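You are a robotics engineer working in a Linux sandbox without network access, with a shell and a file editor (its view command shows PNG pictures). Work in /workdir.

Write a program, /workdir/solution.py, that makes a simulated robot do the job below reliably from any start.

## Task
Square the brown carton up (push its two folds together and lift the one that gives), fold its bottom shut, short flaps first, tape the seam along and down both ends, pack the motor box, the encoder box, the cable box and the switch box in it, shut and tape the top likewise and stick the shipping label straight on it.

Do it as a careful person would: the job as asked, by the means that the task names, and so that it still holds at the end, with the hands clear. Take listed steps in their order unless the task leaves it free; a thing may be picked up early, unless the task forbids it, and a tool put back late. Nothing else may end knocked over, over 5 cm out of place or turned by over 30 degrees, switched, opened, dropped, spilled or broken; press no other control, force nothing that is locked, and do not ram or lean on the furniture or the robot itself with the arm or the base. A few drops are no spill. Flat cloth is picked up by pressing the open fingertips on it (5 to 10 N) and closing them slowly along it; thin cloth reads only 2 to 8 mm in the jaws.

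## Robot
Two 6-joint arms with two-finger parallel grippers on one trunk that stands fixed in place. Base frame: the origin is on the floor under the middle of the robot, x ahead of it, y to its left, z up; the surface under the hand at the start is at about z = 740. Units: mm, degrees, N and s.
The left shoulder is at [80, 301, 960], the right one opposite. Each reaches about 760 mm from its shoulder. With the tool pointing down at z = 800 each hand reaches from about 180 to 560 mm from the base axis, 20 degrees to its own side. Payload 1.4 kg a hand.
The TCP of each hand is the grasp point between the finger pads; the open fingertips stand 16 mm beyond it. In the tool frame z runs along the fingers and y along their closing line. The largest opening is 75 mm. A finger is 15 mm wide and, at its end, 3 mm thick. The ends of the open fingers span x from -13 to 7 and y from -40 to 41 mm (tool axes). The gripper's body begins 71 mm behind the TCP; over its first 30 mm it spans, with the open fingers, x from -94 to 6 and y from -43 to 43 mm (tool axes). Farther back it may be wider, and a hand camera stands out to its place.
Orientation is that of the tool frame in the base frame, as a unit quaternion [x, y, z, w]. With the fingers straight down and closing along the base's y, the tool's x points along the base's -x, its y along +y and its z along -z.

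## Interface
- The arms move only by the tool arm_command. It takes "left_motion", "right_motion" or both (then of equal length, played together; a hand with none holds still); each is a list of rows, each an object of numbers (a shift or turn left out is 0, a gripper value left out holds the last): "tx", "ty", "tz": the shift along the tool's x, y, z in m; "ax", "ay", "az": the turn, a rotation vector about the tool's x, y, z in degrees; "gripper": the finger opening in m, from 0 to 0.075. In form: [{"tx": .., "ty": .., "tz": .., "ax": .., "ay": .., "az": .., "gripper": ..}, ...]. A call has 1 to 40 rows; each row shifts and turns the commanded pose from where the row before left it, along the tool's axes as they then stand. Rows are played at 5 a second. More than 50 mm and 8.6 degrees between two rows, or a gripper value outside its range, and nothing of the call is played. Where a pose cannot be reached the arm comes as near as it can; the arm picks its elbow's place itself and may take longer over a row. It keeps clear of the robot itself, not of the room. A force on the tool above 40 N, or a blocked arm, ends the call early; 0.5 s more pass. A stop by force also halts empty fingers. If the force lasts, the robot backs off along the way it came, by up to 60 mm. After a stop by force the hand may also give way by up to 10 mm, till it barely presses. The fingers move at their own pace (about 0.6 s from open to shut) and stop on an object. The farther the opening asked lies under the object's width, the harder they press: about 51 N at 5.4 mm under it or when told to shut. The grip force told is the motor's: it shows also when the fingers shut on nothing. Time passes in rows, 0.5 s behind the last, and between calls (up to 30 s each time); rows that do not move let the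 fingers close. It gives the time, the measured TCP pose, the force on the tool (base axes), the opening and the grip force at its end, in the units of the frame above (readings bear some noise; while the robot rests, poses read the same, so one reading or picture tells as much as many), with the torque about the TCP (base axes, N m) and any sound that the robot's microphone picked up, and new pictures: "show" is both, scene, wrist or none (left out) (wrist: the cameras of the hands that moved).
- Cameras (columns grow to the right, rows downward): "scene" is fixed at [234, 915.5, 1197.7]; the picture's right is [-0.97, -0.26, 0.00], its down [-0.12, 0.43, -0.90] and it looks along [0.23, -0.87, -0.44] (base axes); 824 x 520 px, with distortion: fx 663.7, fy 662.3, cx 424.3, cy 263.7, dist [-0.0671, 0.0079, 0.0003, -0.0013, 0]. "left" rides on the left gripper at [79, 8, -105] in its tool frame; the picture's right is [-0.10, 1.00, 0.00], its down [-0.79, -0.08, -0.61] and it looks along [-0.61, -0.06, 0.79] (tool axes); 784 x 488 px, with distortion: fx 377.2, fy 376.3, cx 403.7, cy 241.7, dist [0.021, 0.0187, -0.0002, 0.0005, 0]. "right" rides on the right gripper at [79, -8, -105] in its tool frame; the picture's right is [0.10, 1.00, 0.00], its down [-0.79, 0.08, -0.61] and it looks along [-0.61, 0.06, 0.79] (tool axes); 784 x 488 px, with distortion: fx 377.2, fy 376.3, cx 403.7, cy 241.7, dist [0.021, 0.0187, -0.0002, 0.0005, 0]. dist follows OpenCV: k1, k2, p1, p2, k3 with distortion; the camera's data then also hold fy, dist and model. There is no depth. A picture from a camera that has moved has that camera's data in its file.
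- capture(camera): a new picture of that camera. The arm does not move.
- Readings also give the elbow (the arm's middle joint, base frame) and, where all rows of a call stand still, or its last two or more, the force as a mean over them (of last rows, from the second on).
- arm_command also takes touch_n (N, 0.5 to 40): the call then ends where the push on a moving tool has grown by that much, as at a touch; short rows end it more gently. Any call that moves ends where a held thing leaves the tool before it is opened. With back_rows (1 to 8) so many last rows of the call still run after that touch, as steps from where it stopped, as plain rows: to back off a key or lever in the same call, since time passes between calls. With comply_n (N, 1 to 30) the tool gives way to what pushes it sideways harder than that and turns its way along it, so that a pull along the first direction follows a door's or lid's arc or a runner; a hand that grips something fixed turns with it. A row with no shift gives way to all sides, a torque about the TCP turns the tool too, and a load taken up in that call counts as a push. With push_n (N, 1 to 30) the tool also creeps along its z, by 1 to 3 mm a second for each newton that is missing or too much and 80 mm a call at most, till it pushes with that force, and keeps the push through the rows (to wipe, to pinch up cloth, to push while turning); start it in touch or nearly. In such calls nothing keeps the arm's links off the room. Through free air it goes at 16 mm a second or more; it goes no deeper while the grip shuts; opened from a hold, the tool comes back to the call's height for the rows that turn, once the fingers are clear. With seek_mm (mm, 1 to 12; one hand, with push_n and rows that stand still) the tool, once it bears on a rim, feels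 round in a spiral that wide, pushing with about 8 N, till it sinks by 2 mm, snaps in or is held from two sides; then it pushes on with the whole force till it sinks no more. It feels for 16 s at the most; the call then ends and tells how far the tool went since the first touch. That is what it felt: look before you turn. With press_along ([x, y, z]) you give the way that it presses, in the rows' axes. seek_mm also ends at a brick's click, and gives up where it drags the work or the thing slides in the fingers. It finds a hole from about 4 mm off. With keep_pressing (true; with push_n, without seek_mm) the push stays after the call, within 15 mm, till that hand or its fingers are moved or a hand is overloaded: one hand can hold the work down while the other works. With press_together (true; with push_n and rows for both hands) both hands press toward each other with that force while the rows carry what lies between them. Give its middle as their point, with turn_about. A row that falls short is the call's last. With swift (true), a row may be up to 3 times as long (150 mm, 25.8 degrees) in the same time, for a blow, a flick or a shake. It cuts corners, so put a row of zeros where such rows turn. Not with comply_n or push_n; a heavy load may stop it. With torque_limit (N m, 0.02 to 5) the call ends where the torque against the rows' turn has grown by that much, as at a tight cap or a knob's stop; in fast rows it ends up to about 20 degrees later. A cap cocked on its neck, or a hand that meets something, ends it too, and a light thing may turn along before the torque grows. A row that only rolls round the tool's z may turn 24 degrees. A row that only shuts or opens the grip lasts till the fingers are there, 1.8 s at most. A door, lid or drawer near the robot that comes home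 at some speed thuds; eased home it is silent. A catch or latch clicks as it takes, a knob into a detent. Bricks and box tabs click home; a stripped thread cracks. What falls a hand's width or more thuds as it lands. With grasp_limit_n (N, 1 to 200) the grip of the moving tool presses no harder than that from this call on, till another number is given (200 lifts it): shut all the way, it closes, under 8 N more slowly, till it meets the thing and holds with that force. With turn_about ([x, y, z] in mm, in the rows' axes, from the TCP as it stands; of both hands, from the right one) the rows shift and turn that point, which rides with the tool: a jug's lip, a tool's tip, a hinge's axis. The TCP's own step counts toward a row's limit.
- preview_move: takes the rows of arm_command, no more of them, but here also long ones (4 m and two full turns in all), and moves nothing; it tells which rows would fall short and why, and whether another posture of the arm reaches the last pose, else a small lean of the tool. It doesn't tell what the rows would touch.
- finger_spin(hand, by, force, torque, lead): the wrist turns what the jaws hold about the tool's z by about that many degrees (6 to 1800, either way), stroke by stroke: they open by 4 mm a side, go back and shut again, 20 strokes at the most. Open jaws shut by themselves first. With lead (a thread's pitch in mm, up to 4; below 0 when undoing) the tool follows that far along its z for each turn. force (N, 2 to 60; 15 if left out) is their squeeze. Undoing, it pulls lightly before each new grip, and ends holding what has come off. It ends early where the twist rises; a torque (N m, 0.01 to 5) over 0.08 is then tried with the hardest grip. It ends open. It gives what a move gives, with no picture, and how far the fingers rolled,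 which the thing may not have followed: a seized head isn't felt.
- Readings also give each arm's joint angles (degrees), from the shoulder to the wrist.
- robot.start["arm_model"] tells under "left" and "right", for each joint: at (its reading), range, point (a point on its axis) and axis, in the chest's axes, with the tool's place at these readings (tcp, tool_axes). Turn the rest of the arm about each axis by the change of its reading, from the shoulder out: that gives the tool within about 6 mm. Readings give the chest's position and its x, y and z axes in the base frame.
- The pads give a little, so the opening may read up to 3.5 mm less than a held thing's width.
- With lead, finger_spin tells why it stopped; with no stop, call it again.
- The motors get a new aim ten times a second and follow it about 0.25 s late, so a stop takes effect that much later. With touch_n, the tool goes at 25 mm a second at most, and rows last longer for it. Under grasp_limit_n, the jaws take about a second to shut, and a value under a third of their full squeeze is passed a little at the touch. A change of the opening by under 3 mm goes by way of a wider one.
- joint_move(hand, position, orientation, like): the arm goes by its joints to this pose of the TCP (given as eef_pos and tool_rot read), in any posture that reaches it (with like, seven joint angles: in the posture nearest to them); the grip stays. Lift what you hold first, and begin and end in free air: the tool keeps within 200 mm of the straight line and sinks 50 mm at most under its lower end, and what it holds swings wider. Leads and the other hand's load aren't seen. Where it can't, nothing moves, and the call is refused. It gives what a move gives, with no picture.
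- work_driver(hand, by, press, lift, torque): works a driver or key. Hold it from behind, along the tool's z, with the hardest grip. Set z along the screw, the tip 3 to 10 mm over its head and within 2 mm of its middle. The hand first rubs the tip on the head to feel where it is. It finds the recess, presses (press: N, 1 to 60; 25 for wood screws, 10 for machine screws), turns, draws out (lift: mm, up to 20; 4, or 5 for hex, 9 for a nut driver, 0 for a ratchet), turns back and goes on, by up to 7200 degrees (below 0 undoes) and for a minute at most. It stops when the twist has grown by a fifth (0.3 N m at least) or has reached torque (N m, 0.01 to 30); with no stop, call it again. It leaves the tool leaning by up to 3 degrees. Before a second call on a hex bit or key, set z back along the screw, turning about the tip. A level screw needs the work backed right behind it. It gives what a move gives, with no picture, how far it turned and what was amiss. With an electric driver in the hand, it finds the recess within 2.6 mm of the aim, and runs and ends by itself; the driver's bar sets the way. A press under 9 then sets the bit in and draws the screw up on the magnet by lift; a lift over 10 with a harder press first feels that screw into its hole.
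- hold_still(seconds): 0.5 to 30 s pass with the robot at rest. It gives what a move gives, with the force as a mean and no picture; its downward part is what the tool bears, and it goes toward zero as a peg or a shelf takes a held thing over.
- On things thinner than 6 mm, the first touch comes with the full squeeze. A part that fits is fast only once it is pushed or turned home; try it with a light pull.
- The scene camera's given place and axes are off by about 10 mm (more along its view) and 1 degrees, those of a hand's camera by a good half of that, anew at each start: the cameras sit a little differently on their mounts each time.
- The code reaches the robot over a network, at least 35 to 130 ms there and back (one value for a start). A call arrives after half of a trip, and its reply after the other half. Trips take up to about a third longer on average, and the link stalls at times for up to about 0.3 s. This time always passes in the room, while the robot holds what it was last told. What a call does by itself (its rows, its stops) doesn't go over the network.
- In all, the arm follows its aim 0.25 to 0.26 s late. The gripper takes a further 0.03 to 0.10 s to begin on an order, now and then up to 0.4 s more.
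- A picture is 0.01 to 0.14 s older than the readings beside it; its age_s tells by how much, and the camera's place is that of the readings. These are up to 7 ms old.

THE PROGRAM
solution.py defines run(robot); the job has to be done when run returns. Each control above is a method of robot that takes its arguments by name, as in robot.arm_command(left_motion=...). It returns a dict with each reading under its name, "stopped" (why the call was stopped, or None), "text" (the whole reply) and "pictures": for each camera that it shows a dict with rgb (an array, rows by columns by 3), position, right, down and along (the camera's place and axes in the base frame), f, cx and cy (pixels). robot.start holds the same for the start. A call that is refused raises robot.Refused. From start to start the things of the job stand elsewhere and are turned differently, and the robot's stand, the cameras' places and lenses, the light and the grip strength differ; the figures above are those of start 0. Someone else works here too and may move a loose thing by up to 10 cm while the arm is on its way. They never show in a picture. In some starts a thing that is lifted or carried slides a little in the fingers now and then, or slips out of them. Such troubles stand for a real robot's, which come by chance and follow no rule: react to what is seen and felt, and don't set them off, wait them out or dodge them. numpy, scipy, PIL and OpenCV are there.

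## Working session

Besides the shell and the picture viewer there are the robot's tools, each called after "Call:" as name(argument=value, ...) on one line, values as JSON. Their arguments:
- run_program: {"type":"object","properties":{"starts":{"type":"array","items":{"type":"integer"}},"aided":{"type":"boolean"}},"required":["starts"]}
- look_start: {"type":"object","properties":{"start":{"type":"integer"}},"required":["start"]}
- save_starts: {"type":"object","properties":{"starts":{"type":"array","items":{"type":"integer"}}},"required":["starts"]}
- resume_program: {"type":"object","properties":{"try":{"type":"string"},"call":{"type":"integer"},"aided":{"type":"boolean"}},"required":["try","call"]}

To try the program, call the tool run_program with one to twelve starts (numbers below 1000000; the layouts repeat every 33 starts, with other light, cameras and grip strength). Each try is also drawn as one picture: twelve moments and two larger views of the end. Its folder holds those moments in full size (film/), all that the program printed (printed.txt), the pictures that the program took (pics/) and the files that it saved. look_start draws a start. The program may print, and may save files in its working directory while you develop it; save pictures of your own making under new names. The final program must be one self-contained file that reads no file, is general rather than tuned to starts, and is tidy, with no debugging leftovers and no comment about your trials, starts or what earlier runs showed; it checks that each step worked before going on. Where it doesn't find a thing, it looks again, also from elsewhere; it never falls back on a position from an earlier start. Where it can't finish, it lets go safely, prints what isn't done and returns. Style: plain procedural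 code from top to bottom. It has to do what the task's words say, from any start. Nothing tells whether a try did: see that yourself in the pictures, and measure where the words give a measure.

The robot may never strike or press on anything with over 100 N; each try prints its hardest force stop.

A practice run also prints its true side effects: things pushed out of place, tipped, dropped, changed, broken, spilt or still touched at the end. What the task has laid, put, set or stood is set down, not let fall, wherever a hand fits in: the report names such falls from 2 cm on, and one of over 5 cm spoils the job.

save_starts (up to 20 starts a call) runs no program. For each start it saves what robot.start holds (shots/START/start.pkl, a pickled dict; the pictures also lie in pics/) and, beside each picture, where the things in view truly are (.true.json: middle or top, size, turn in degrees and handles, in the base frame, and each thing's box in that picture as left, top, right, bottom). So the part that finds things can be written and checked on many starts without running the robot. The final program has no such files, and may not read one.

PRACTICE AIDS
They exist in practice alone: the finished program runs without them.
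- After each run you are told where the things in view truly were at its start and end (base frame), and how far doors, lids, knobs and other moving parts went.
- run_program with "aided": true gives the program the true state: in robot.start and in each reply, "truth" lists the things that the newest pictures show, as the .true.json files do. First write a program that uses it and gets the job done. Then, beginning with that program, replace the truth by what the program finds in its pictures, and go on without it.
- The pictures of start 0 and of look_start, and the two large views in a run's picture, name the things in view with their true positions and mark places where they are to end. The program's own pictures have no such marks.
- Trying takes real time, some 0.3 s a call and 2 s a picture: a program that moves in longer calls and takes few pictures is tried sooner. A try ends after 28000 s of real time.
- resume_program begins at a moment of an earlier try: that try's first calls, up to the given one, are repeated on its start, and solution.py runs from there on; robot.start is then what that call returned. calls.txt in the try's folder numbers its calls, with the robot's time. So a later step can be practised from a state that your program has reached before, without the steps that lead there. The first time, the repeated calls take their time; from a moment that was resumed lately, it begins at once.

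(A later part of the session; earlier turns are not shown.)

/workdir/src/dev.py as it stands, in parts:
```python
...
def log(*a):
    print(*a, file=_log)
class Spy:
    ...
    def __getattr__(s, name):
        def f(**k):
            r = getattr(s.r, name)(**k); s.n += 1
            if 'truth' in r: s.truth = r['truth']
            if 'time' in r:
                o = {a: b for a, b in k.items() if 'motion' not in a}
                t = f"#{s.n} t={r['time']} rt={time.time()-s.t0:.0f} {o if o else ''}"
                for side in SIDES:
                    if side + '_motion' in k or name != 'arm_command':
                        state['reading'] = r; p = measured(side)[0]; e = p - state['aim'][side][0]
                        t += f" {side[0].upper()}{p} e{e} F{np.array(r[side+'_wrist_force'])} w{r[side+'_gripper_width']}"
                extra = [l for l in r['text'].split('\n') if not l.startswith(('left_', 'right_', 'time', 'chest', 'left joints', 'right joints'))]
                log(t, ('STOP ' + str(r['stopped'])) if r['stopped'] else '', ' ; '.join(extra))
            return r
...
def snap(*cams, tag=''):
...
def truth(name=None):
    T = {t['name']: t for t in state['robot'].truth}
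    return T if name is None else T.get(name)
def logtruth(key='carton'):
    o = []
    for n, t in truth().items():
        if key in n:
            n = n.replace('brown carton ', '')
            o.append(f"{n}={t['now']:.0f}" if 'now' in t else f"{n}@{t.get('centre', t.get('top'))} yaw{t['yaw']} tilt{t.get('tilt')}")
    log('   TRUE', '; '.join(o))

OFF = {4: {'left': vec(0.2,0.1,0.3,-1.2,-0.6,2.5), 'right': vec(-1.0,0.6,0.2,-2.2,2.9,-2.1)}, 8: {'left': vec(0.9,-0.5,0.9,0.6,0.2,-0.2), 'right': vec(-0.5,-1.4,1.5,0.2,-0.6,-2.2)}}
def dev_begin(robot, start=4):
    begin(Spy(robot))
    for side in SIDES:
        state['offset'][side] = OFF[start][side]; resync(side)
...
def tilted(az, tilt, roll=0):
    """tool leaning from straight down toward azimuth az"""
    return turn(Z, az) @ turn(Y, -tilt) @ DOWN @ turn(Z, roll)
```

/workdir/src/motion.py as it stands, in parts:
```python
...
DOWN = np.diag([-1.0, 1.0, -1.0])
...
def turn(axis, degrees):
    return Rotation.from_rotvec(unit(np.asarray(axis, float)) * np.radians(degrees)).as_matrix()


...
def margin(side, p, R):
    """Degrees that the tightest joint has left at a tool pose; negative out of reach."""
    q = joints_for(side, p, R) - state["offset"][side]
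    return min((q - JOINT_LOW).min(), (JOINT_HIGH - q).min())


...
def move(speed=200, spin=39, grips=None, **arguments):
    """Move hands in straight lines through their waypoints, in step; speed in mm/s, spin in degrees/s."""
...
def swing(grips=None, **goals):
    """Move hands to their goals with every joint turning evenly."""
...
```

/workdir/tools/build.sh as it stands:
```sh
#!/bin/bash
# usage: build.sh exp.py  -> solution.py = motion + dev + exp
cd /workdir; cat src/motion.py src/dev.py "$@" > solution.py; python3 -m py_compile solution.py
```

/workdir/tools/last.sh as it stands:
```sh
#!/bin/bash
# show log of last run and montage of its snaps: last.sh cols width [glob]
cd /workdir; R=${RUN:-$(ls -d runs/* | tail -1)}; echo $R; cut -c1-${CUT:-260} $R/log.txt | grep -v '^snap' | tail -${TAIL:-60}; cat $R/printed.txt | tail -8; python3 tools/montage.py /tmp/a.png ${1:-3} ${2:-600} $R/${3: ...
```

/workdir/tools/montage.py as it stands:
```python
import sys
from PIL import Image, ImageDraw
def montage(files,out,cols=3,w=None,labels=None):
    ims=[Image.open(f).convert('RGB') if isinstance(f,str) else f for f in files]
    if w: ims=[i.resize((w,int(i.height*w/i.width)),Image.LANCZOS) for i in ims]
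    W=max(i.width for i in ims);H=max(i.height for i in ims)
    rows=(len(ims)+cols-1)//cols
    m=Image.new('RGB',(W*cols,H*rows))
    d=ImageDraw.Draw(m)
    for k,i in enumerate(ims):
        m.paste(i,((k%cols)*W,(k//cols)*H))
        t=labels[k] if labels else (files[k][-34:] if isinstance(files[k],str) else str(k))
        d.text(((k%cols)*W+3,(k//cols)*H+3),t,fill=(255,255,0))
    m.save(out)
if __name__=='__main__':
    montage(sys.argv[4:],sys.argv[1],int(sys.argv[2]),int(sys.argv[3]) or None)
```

View /tmp/a.png

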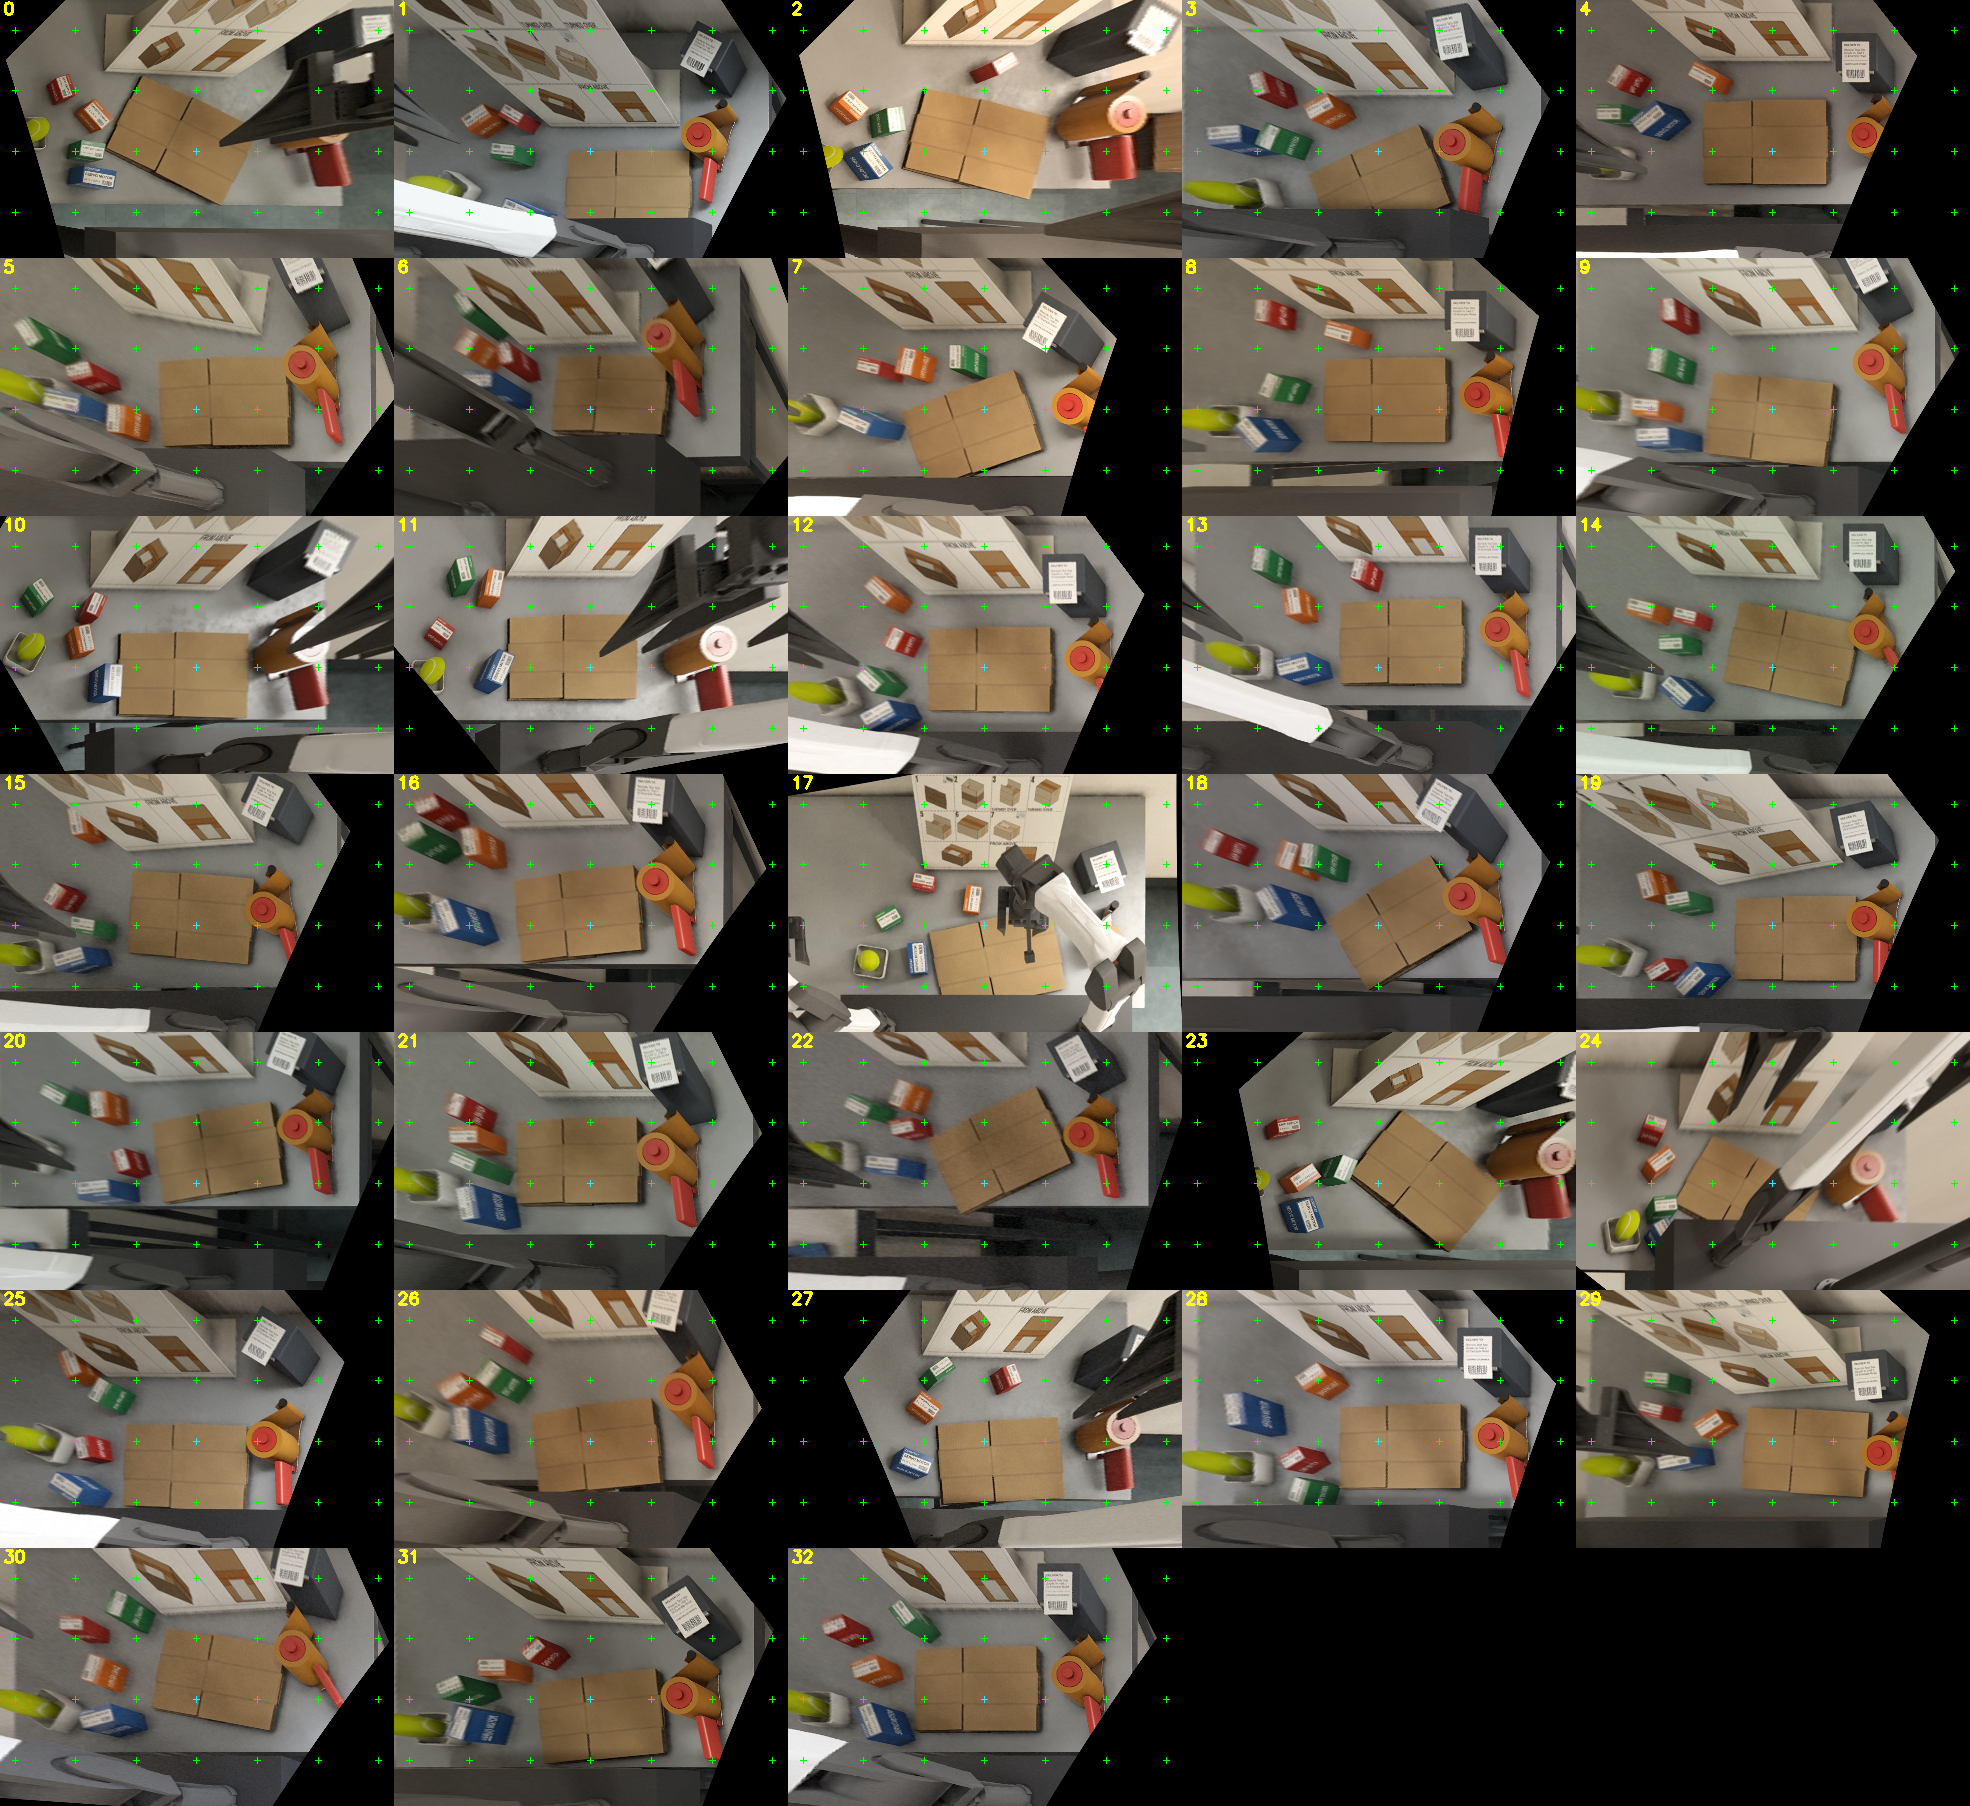

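```bash
cd /workdir; python3 - <<'E'
s=open('src/dev.py').read()
s=s.replace("""('STOP ' + str(r['stopped'])) if r['stopped'] else '', ' ; '.join(extra))""","""' ; '.join(extra).replace('the force on the tool changed by as much as was asked; the commanded pose now lies on the row\\'s line, as far along as the tool got','touch'))""")
s=s[:s.index('def logtruth')]+'''def logtruth(key='carton'):
    o = []
    for n, t in sorted(truth().items()):
        if key in n and 'inside' not in n:
            n = n.replace('brown carton ', '')
            o.append(f"{''.join(w[:2] for w in n.split() if w != 'flap')}={t['now']:.0f}" if 'now' in t else f"{n}@{t.get('centre', t.get('top'))} yaw{t['yaw']} tilt{t.get('tilt')}")
    log('   TRUE', ' '.join(o))
def side_tilt(deg): return turn(X, deg) @ DOWN
def tip(p, R): return (np.asarray(p,float) - 16*R[:,2], R)
'''+s[s.index('\nOFF = '):]
open('src/dev.py','w').write(s)
E
cat > exp/e4.py <<'E'
def run(robot):
    dev_begin(robot)
    RL, RR = side_tilt(-30), tilted(90,12,180)
    x = 430
    log(margin('left',*tip((x,235,745),RL)), margin('right',*tip((x,-195,745),RR)))
    swing(left=tip((x,240,830),RL), right=tip((x,-205,830),RR), grips={'left':0,'right':60})
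    move(left=tip((x,238,750),RL), right=tip((x,-205,750),RR))
    move(left=tip((x,238,737),RL), right=tip((x,-205,737),RR), speed=30)
    move(left=tip((x,222,739),RL), right=tip((x,-182,740),RR), speed=30)
    snap('scene','right','left',tag='in'); logtruth()
    def P(th):
        t=np.radians(th); k=np.clip((th-30)/60,0,1)
        return tip((x,-15-170*np.cos(t)+3*(1-k)-9*k, 740+170*np.sin(t)-25*k),RR)
    last=0
    for th in (15,35,60,90,105):
        move(right=[P(a) for a in range(last+5,th+1,5)], speed=80); last=th
        snap('scene',tag=f'a{th}'); logtruth()
    move(right=[P(a) for a in range(100,59,-5)], speed=80)
    snap('scene',tag='rel'); logtruth()
E
tools/build.sh exp/e4.py
```

```text
(no output)
```

Call:
run_program(starts=[4], aided=true)

```text
start 4: the program ran to its end; ended at 17 s after 19 calls; force stops 0; side effects: spares carton is still touched; picture: runs/008_start4/film.png
truly, at the start (base frame, mm): brown carton middle [430.0, 105.0, 742.0], turned -90.0 degrees; motor box middle [492.0, 329.0, 760.0], turned -51.0 degrees; brown carton inside top [385.0, 105.0, 828.0], turned -90.0 degrees; encoder box middle [512.0, 459.0, 757.0], turned -89.0 degrees; cable box middle [634.0, 184.0, 754.0], turned -118.0 degrees; switch box middle [625.0, 440.0, 755.0], turned 146.0 degrees; shipping label middle [625.0, -335.0, 815.0], turned -90.0 degrees; tennis ball middle [360.0, 500.0, 777.0], turned -90.0 degrees; brown carton back bottom flap middle [336.0, -65.0, 752.0], turned to 0.0 degrees (shut 90.0, open 0.0); brown carton right bottom flap middle [340.0, -100.0, 745.0], turned to -0.0 degrees (shut 90.0, open 0.0); white dish middle [360.0, 500.0, 751.0], turned -90.0 degrees; brown carton back wall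 middle [430.0, -65.0, 752.0], turned to 178.0 degrees (shut 90.0, open 0.0); brown carton front bottom flap middle [336.0, 105.0, 742.0], turned to 0.0 degrees (shut 90.0, open 0.0); brown carton right wall middle [430.0, -100.0, 745.0], turned to 2.0 degrees (shut 90.0, open 0.0); blue shorts middle [26.0, 643.0, 766.0], its own corners (two of the hem, then the upper outer ends) [[76.0, 628.0, 741.0], [-6.0, 598.0, 741.0], [-17.0, 655.0, 761.0], [-9.0, 674.0, 741.0]], the middle of its top edge [-56.0, 623.0, 759.0], 28% lying open; brown carton left bottom flap middle [340.0, 140.0, 749.0], turned to 0.0 degrees (shut 90.0, open 0.0)
truly, at the end (base frame, mm): brown carton middle [430.0, 106.0, 742.0], turned -90.0 degrees; motor box middle [492.0, 329.0, 760.0], turned -51.0 degrees; brown carton inside top [385.0, 106.0, 828.0], turned -90.0 degrees; encoder box middle [512.0, 459.0, 757.0], turned -89.0 degrees; switch box middle [625.0, 440.0, 755.0], turned 146.0 degrees; shipping label middle [625.0, -335.0, 815.0], turned -90.0 degrees; brown carton left wall middle [430.0, 141.0, 749.0], turned to 2.0 degrees (shut 90.0, open 0.0); brown carton left bottom flap middle [340.0, 141.0, 749.0], turned to 0.0 degrees (shut 90.0, open 0.0); brown carton left top flap middle [520.0, 140.0, 749.0], turned to 0.0 degrees (shut 90.0, open 0.0); brown carton front bottom flap middle [336.0, 106.0, 742.0], turned to 0.0 degrees (shut 90.0, open 0.0); brown carton right wall middle [429.0, -100.0, 745.0], turned to 2.0 degrees (shut 90.0, open 0.0); brown carton back wall middle [429.0, -64.0, 752.0], turned to 178.0 degrees (shut 90.0, open 0.0); brown carton right bottom flap middle [339.0, -99.0, 745.0], turned to -0.0 degrees (shut 90.0, open 0.0); brown carton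 right top flap middle [519.0, -100.0, 745.0], turned to -0.0 degrees (shut 90.0, open 0.0); brown carton back bottom flap middle [335.0, -64.0, 752.0], turned to 0.0 degrees (shut 90.0, open 0.0); brown carton back top flap middle [523.0, -65.0, 752.0], turned to 0.0 degrees (shut 90.0, open 0.0)
truly, parts that move: brown carton back bottom flap turns from 90 (shut) to 0 (open) degrees: 0 at the start, 0 to 0 on the way, 0 at the end; brown carton right bottom flap turns from 90 (shut) to 0 (open) degrees: -0 at the start, -0 to -0 on the way, -0 at the end; brown carton back wall turns from 90 (shut) to 0 (open) degrees: 178 at the start, 178 to 178 on the way, 178 at the end; brown carton front bottom flap turns from 90 (shut) to 0 (open) degrees: 0 at the start, 0 to 0 on the way, 0 at the end; brown carton right wall turns from 90 (shut) to 0 (open) degrees: 2 at the start, 2 to 2 on the way, 2 at the end; brown carton left bottom flap turns from 90 (shut) to 0 (open) degrees: 0 at the start, 0 to 0 on the way, 0 at the end; brown carton left wall turns from 90 (shut) to 0 (open) degrees: 2 at the start, 2 to 2 on the way, 2 at the end; brown carton left top flap turns from 90 (shut) to 0 (open) degrees: 0 at the start, 0 to 0 on the way, 0 at the end
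```

```bash
/workdir/tools/last.sh 3 520
```

```text
runs/008_start4
46.71372817834502 22.09671174508317
#1 t=3.1 rt=4  L[427.4 249.2 846.1] e[-2.6  1.2  2.2] F[-4.5 -0.5  0.7] w0.0 R[ 430.1 -206.7  846.8] e[0.1 1.6 1.1] F[-0.7  0.4  1.1] w59.9 
#2 t=4.3 rt=5  L[429.2 247.8 766.8] e[-0.8  1.8  2.9] F[0.2 0.1 1. ] w0.0 R[ 430.6 -208.   766.5] e[0.6 0.3 0.8] F[-2.6  0.7  2.4] w59.9 
#3 t=5.5 rt=7  L[428.2 247.1 753.3] e[-1.8  1.1  2.5] F[-1.4 -0.6  0. ] w0.0 R[ 430.6 -207.4  755.7] e[0.6 1.  3.1] F[0.4 0.1 4.9] w59.9 
#4 t=6.9 rt=10  L[430.1 234.3 752.7] e[ 0.1  4.3 -0.1] F[ 2.3  1.4 -0.9] w0.0 R[ 430.7 -190.3  755.8] e[ 0.7 -4.9  0.2] F[-1.2 -1.4  0. ] w59.9 
   TRUE brown carton@[430.0, 106.0, 742.0] yaw-90.0 tilt0 babo=0 bawa=178 frbo=0 lebo=0 leto=0 lewa=2 ribo=-0 rito=-0 riwa=2
#8 t=8.2 rt=16  R[ 428.1 -181.5  794.4] e[-1.9 -1.9 -5.3] F[ 0.4  0.7 -0.8] w59.9 
   TRUE brown carton@[430.0, 106.0, 742.0] yaw-90.0 tilt0 babo=0 bawa=178 frbo=0 lebo=0 leto=0 lewa=2 ribo=-0 rito=-0 riwa=2
#10 t=9.7 rt=19  R[ 428.9 -158.5  847.1] e[-1.1 -2.9 -4. ] F[-1.9 -1.6 -1.4] w59.9 
   TRUE brown carton@[430.0, 106.0, 742.0] yaw-90.0 tilt0 babo=0 bato=0 bawa=178 frbo=0 lebo=0 leto=0 lewa=2 ribo=-0 rito=-0 riwa=2
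#12 t=11.4 rt=23  R[ 430.3 -107.6  888.6] e[ 0.3 -1.3 -1.7] F[-2.6 -0.7 -0.8] w59.9 
   TRUE brown carton@[430.0, 106.0, 742.0] yaw-90.0 tilt0 babo=0 bawa=178 frbo=0 lebo=0 leto=0 lewa=2 ribo=-0 rito=-0 riwa=2
#14 t=13.3 rt=28  R[431.2 -44.5 903.6] e[  1.2 -17.2   2.9] F[-3.8 -2.3 -1.1] w59.9 right hand out of reach, approached as far as the arm can: row 6 (row 6: joint 6 at its end (1 is at the shoulder); short by 16.0 mm and 1.0 degrees)
   TRUE brown carton@[430.0, 106.0, 742.0] yaw-90.0 tilt0 babo=0 bato=0 bawa=178 frbo=0 lebo=0 leto=0 lewa=2 ribo=-0 rito=-0 riwa=2
#16 t=14.2 rt=30  R[430.5 -39.4 902.7] e[  0.5 -56.    7.8] F[-1.2 -1.4  0. ] w59.9 right hand out of reach, approached as far as the arm can: row 1 (row 1: joint 6 at its end (1 is at the shoulder); short by 9.0 mm and 1.0 degrees)
   TRUE brown carton@[430.0, 106.0, 742.0] yaw-90.0 tilt0 babo=0 bato=0 bawa=178 frbo=0 lebo=0 leto=0 lewa=2 ribo=-0 rito=-0 riwa=2
#18 t=16.6 rt=34  R[ 432.9 -161.5  894.1] e[  2.9 -55.1   3.7] F[-4.7 -1.  -0.8] w59.9 
   TRUE brown carton@[430.0, 106.0, 742.0] yaw-90.0 tilt0 babo=0 bato=0 bawa=178 frbo=0 lebo=0 leto=0 lewa=2 ribo=-0 rito=-0 riwa=2
```

View /tmp/a.png

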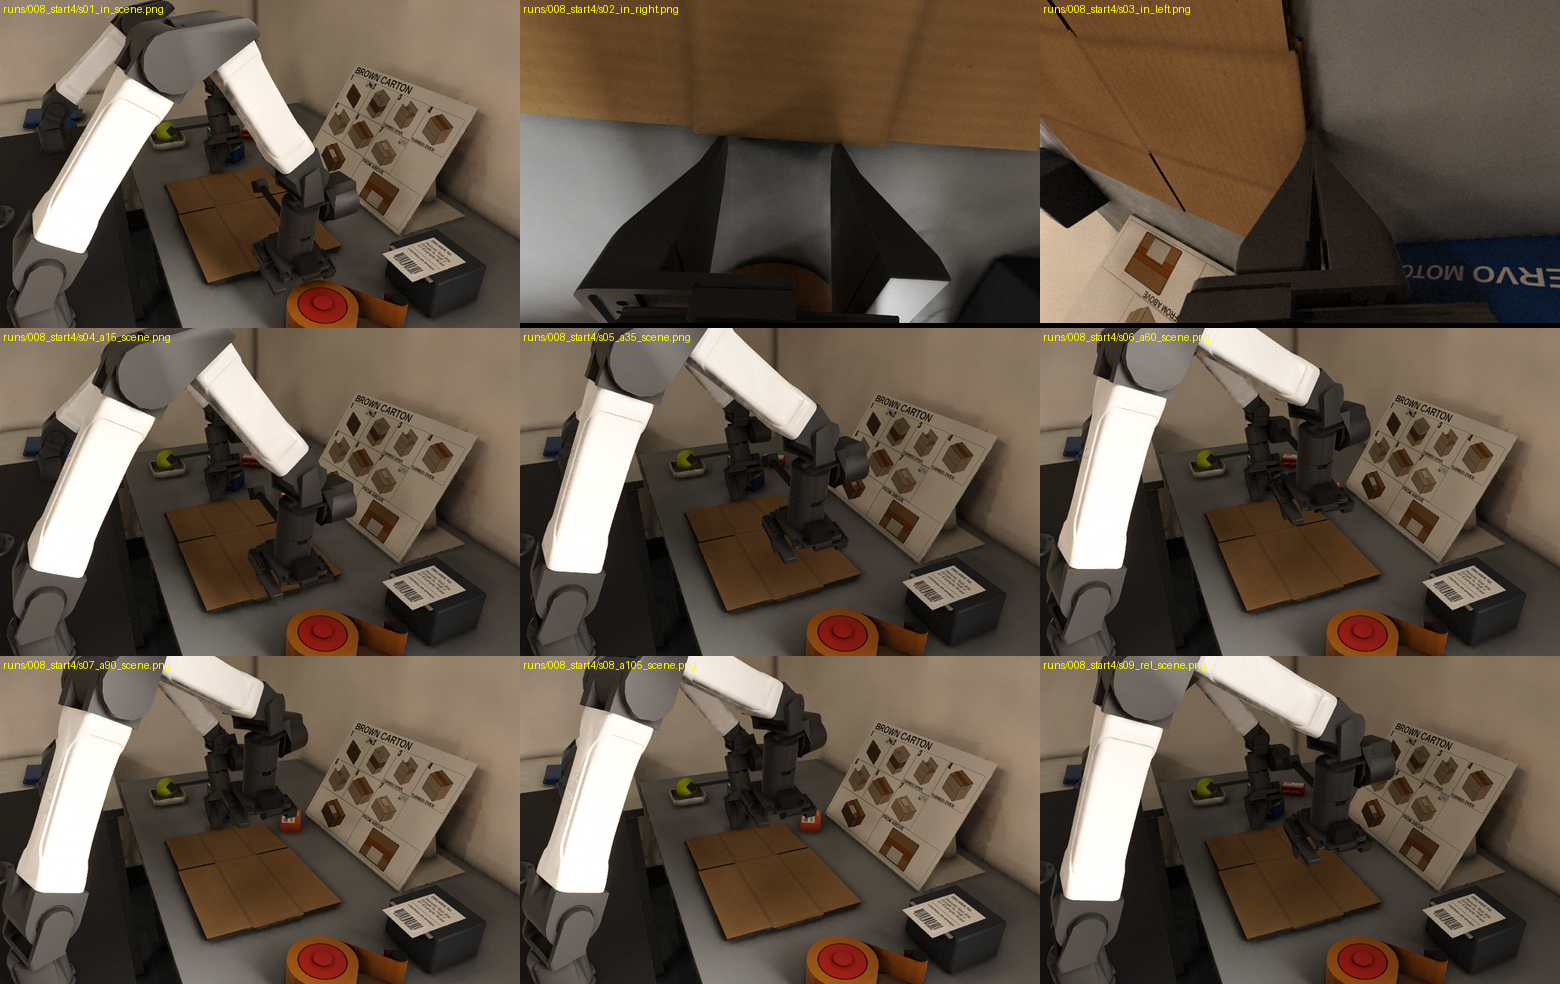

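```bash
cd /workdir; ls; cat src/motion.py
```

```text
__pycache__
exp
pics
runs
shots
solution.py
src
start0
tools
import numpy as np
import cv2
from scipy.optimize import least_squares
from scipy.spatial.transform import Rotation

# ---------------------------------------------------------------- geometry

X, Y, Z = np.eye(3)
DOWN = np.diag([-1.0, 1.0, -1.0])
TABLE = 740.0
SIDES = ("left", "right")
SIGN = {"left": 1.0, "right": -1.0}
OTHER = {"left": "right", "right": "left"}


class Failed(Exception):
    """A step of the job did not work and cannot be put right."""


def vec(*values):
    return np.array(values, float)


def unit(v):
    return v / np.linalg.norm(v)


def turn(axis, degrees):
    return Rotation.from_rotvec(unit(np.asarray(axis, float)) * np.radians(degrees)).as_matrix()


def rotvec(R):
    return np.degrees(Rotation.from_matrix(R).as_rotvec())


def from_rotvec(degrees):
    return Rotation.from_rotvec(np.radians(degrees)).as_matrix()


def heading(degrees):
    return vec(np.cos(np.radians(degrees)), np.sin(np.radians(degrees)), 0)


def bearing(v):
    return np.degrees(np.arctan2(v[1], v[0]))


def wrap(degrees, period=360.0):
    return (degrees + period / 2) % period - period / 2


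def tool(along, camera_side):
    """Tool orientation with the fingers along one direction and the camera toward another."""
    z = unit(np.asarray(along, float))
    x = unit(camera_side - z * np.dot(camera_side, z))
    return np.column_stack([x, np.cross(z, x), z])


# ---------------------------------------------------------------- arm model

SHOULDER = {"left": vec(60, 300, 960), "right": vec(60, -300, 960)}
UPPER_ARM, FOREARM, FOREARM_BEND, WRIST_LINK, HAND, TCP_OFFSET = 264.0, 252.2, 13.75, 74.0, 166.3, 44.0
JOINT_LOW = vec(-148, -88, 16, -88, -88, -118)
JOINT_HIGH = vec(148, 118, 175, 88, 88, 118)


def joints_for(side, p, R):
    """Azimuth, shoulder, elbow, pitch, yaw and roll for a tool pose; the elbow goes under its limit out of reach."""
    w = p - HAND * R[:, 2] - TCP_OFFSET * R[:, 0] - SHOULDER[side]
    azimuth = bearing(w)
    out, across, z = heading(azimuth), heading(azimuth + 90), R[:, 2]
    slope = (np.arctan2(z @ out, z[2]) + np.pi / 4) % (2 * np.pi) - np.pi / 4
    x0 = np.cross(across, np.sin(slope) * out + np.cos(slope) * Z)
    roll = np.arctan2(R[:, 0] @ np.cross(z, x0), R[:, 0] @ x0)
    a = w @ out - 20 - WRIST_LINK * np.sin(slope)
    b = w[2] - WRIST_LINK * np.cos(slope)
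    c = (a * a + b * b - UPPER_ARM ** 2 - FOREARM ** 2) / (2 * UPPER_ARM * FOREARM)
    bend = np.arccos(np.clip(c, -1, 1))
    shoulder = np.degrees(np.arctan2(a, b) - np.arctan2(FOREARM * np.sin(bend), UPPER_ARM + FOREARM * np.cos(bend)))
    elbow = np.degrees(bend) + FOREARM_BEND
    return vec(azimuth, shoulder, elbow - 100 * max(c - 1, 0), np.degrees(slope) - shoulder - elbow,
               np.degrees(np.arcsin(np.clip(z @ across, -1, 1))), np.degrees(roll))


def pose_for(side, q):
    def link(angle):
        return np.sin(np.radians(angle)) * heading(q[0]) + np.cos(np.radians(angle)) * Z

    slope = q[1] + q[2] + q[3]
    w = (SHOULDER[side] + 20 * heading(q[0]) + UPPER_ARM * link(q[1])
         + FOREARM * link(q[1] + q[2] - FOREARM_BEND) + WRIST_LINK * link(slope))
    R = turn(Z, q[0]) @ turn(Y, slope) @ turn(X, -q[4]) @ turn(Z, q[5])
    return w + HAND * R[:, 2] + TCP_OFFSET * R[:, 0], R


def margin(side, p, R):
    """Degrees that the tightest joint has left at a tool pose; negative out of reach."""
    q = joints_for(side, p, R) - state["offset"][side]
    return min((q - JOINT_LOW).min(), (JOINT_HIGH - q).min())


# ---------------------------------------------------------------- motion

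state = {"robot": None, "reading": None, "aim": {}, "sent": {}, "offset": {side: np.zeros(6) for side in SIDES}}


def read_pose(side):
    r = state["reading"]
    return np.array(r[side + "_eef_pos"], float), Rotation.from_quat(r[side + "_tool_rot"]).as_matrix()


def read_joints(side):
    a, s = state["reading"][side + "_joint angles"], SIGN[side]
    return vec(-s * a[0], a[1], a[3], a[4], s * (a[5] - 90), -s * a[6])


def measured(side):
    """Where the tool truly is: the motors' readings, corrected by the calibrated joint offsets."""
    return pose_for(side, read_joints(side) + state["offset"][side])


def resync(side):
    state["aim"][side], state["sent"][side] = measured(side), read_pose(side)


def opening(side):
    return state["reading"][side + "_gripper_width"]


def force(side):
    r = state["reading"]
    return np.array(r.get(side + "_mean force", r[side + "_wrist_force"]), float)


def aim(side):
    return state["aim"][side]


def begin(robot):
    state["robot"], state["reading"] = robot, robot.start
    for side in SIDES:
        state["offset"][side] = np.zeros(6)
        resync(side)


def between(a, b, t):
    return a[0] + t * (b[0] - a[0]), a[1] @ from_rotvec(t * rotvec(a[1].T @ b[1]))


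def play(paths, grips=None, **options):
    """Play one pose per row for each hand in paths; returns why the robot stopped, or None."""
    count = len(next(iter(paths.values())))
    for first in range(0, count, 40):
        motions = {}
        for side, path in paths.items():
            rows, (p, R) = [], state["sent"][side]
            for pose in path[first:first + 40]:
                p2, R2 = pose_for(side, joints_for(side, *pose) - state["offset"][side])
                step = np.r_[R.T @ (p2 - p) / 1000, rotvec(R.T @ R2)]
                rows.append(dict(zip(("tx", "ty", "tz", "ax", "ay", "az"), map(float, step))))
                p, R = p2, R2
            if grips and side in grips:
                rows[0]["gripper"] = float(np.clip(grips[side], 0, 75)) / 1000
            motions[side + "_motion"] = rows
            state["aim"][side], state["sent"][side] = pose, (p, R)
        state["reading"] = state["robot"].arm_command(**motions, **options)
        if state["reading"]["stopped"]:
            for side in paths:
                resync(side)
            return state["reading"]["stopped"]
    return None


def move(speed=200, spin=39, grips=None, **arguments):
    """Move hands in straight lines through their waypoints, in step; speed in mm/s, spin in degrees/s."""
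    ways = {side: arguments.pop(side) for side in SIDES if side in arguments}
    ways = {side: [aim(side)] + (way if isinstance(way, list) else [way]) for side, way in ways.items()}
    paths = {side: [] for side in ways}
    for k in range(1, max(map(len, ways.values()))):
        legs = {side: (way[min(k - 1, len(way) - 1)], way[min(k, len(way) - 1)]) for side, way in ways.items()}
        seconds = max(max(np.linalg.norm(b[0] - a[0]) / speed, np.linalg.norm(rotvec(a[1].T @ b[1])) / spin)
                      for a, b in legs.values())
        count = max(1, int(np.ceil(seconds * 5)))
        for side, (a, b) in legs.items():
            paths[side] += [between(a, b, (i + 1) / count) for i in range(count)]
    return play(paths, grips, **arguments)


def swing(grips=None, **goals):
    """Move hands to their goals with every joint turning evenly."""
    ends = {side: (joints_for(side, *aim(side)), joints_for(side, *goal)) for side, goal in goals.items()}
    ways = {side: [pose_for(side, a + (b - a) * t) for t in np.linspace(0, 1, 61)[1:-1]] + [goals[side]]
            for side, (a, b) in ends.items()}
    paths, last = {side: [] for side in ways}, {side: aim(side) for side in ways}
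    for k in range(60):
        far = k == 59 or any(np.linalg.norm(way[k + 1][0] - last[side][0]) > 45
                             or np.linalg.norm(rotvec(last[side][1].T @ way[k + 1][1])) > 7.8 for side, way in ways.items())
        if far:
            for side, way in ways.items():
                paths[side].append(way[k])
                last[side] = way[k]
    return move(speed=232, spin=40.5, grips=grips, **paths)


def grip(rows=1, **widths):
    options = {key: widths.pop(key) for key in list(widths) if key not in SIDES}
    return play({side: [aim(side)] * rows for side in widths}, widths, **options)


def picture(camera):
    return state["robot"].capture(camera=camera)["pictures"][camera]
```

```bash
cd /workdir; cat src/dev.py; cat exp/e4.py; cat tools/build.sh tools/last.sh; ls runs; ls runs/008
```

```text
# ---------------------------------------------------------------- DEV ONLY
import json, pickle, time
np.set_printoptions(precision=1, suppress=True, linewidth=200)
_log = open('log.txt', 'a', buffering=1)
_n = [0]
def log(*a):
    print(*a, file=_log)
class Spy:
    def __init__(s, r):
        s.r = r; s.start = r.start; s.Refused = r.Refused; s.n = 0; s.truth = r.start.get('truth'); s.t0=time.time()
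    def __getattr__(s, name):
        def f(**k):
            r = getattr(s.r, name)(**k); s.n += 1
            if 'truth' in r: s.truth = r['truth']
            if 'time' in r:
                o = {a: b for a, b in k.items() if 'motion' not in a}
                t = f"#{s.n} t={r['time']} rt={time.time()-s.t0:.0f} {o if o else ''}"
                for side in SIDES:
                    if side + '_motion' in k or name != 'arm_command':
                        state['reading'] = r; p = measured(side)[0]; e = p - state['aim'][side][0]
                        t += f" {side[0].upper()}{p} e{e} F{np.array(r[side+'_wrist_force'])} w{r[side+'_gripper_width']}"
                extra = [l for l in r['text'].split('\n') if not l.startswith(('left_', 'right_', 'time', 'chest', 'left joints', 'right joints'))]
                log(t, ' ; '.join(extra).replace('the force on the tool changed by as much as was asked; the commanded pose now lies on the row\'s line, as far along as the tool got','touch'))
            return r
        return f
def snap(*cams, tag=''):
    out = []
    for c in cams:
        pic = picture(c); _n[0] += 1
        name = f's{_n[0]:02d}_{tag}_{c}'
        cv2.imwrite(name + '.png', pic['rgb'][..., ::-1])
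        d = {k: v for k, v in pic.items() if k != 'rgb'}
        pickle.dump({'cam': d, 'truth': state['robot'].truth, 'reading': {k: v for k, v in state['reading'].items() if k not in ('pictures', 'text', 'truth')}}, open(name + '.pkl', 'wb'))
        log('snap', name, 'call', state['robot'].n); out.append(pic)
    return out
def truth(name=None):
    T = {t['name']: t for t in state['robot'].truth}
    return T if name is None else T.get(name)
def logtruth(key='carton'):
    o = []
    for n, t in sorted(truth().items()):
        if key in n and 'inside' not in n:
            n = n.replace('brown carton ', '')
            o.append(f"{''.join(w[:2] for w in n.split() if w != 'flap')}={t['now']:.0f}" if 'now' in t else f"{n}@{t.get('centre', t.get('top'))} yaw{t['yaw']} tilt{t.get('tilt')}")
    log('   TRUE', ' '.join(o))
def side_tilt(deg): return turn(X, deg) @ DOWN
def tip(p, R): return (np.asarray(p,float) - 16*R[:,2], R)

OFF = {4: {'left': vec(0.2,0.1,0.3,-1.2,-0.6,2.5), 'right': vec(-1.0,0.6,0.2,-2.2,2.9,-2.1)}, 8: {'left': vec(0.9,-0.5,0.9,0.6,0.2,-0.2), 'right': vec(-0.5,-1.4,1.5,0.2,-0.6,-2.2)}}
def dev_begin(robot, start=4):
    begin(Spy(robot))
    for side in SIDES:
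        state['offset'][side] = OFF[start][side]; resync(side)
def look_pose(side, target, dist, az, el, roll=0):
    d = np.cos(np.radians(el))*heading(az) - np.sin(np.radians(el))*Z
    R = tool(d, -Z*np.cos(np.radians(el)) - heading(az)*np.sin(np.radians(el)))
    R = turn(d, roll) @ R @ turn(Y, 22)
    cam = target - dist*d
    return cam - R @ vec(79, 8*SIGN[side], -105), R
def tilted(az, tilt, roll=0):
    """tool leaning from straight down toward azimuth az"""
    return turn(Z, az) @ turn(Y, -tilt) @ DOWN @ turn(Z, roll)
def run(robot):
    dev_begin(robot)
    RL, RR = side_tilt(-30), tilted(90,12,180)
    x = 430
    log(margin('left',*tip((x,235,745),RL)), margin('right',*tip((x,-195,745),RR)))
    swing(left=tip((x,240,830),RL), right=tip((x,-205,830),RR), grips={'left':0,'right':60})
    move(left=tip((x,238,750),RL), right=tip((x,-205,750),RR))
    move(left=tip((x,238,737),RL), right=tip((x,-205,737),RR), speed=30)
    move(left=tip((x,222,739),RL), right=tip((x,-182,740),RR), speed=30)
    snap('scene','right','left',tag='in'); logtruth()
    def P(th):
        t=np.radians(th); k=np.clip((th-30)/60,0,1)
        return tip((x,-15-170*np.cos(t)+3*(1-k)-9*k, 740+170*np.sin(t)-25*k),RR)
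    last=0
    for th in (15,35,60,90,105):
        move(right=[P(a) for a in range(last+5,th+1,5)], speed=80); last=th
        snap('scene',tag=f'a{th}'); logtruth()
    move(right=[P(a) for a in range(100,59,-5)], speed=80)
    snap('scene',tag='rel'); logtruth()
#!/bin/bash
# usage: build.sh exp.py  -> solution.py = motion + dev + exp
cd /workdir; cat src/motion.py src/dev.py "$@" > solution.py; python3 -m py_compile solution.py
#!/bin/bash
# show log of last run and montage of its snaps: last.sh cols width [glob]
cd /workdir; R=${RUN:-$(ls -d runs/* | tail -1)}; echo $R; cut -c1-${CUT:-260} $R/log.txt | grep -v '^snap' | tail -${TAIL:-60}; cat $R/printed.txt | tail -8; python3 tools/montage.py /tmp/a.png ${1:-3} ${2:-600} $R/${3:-s*}.png
003_start0
004_start0
005_start4
005_start8
006_start4
007_start4
008_start4ls: cannot access 'runs/008': No such file or directory
```

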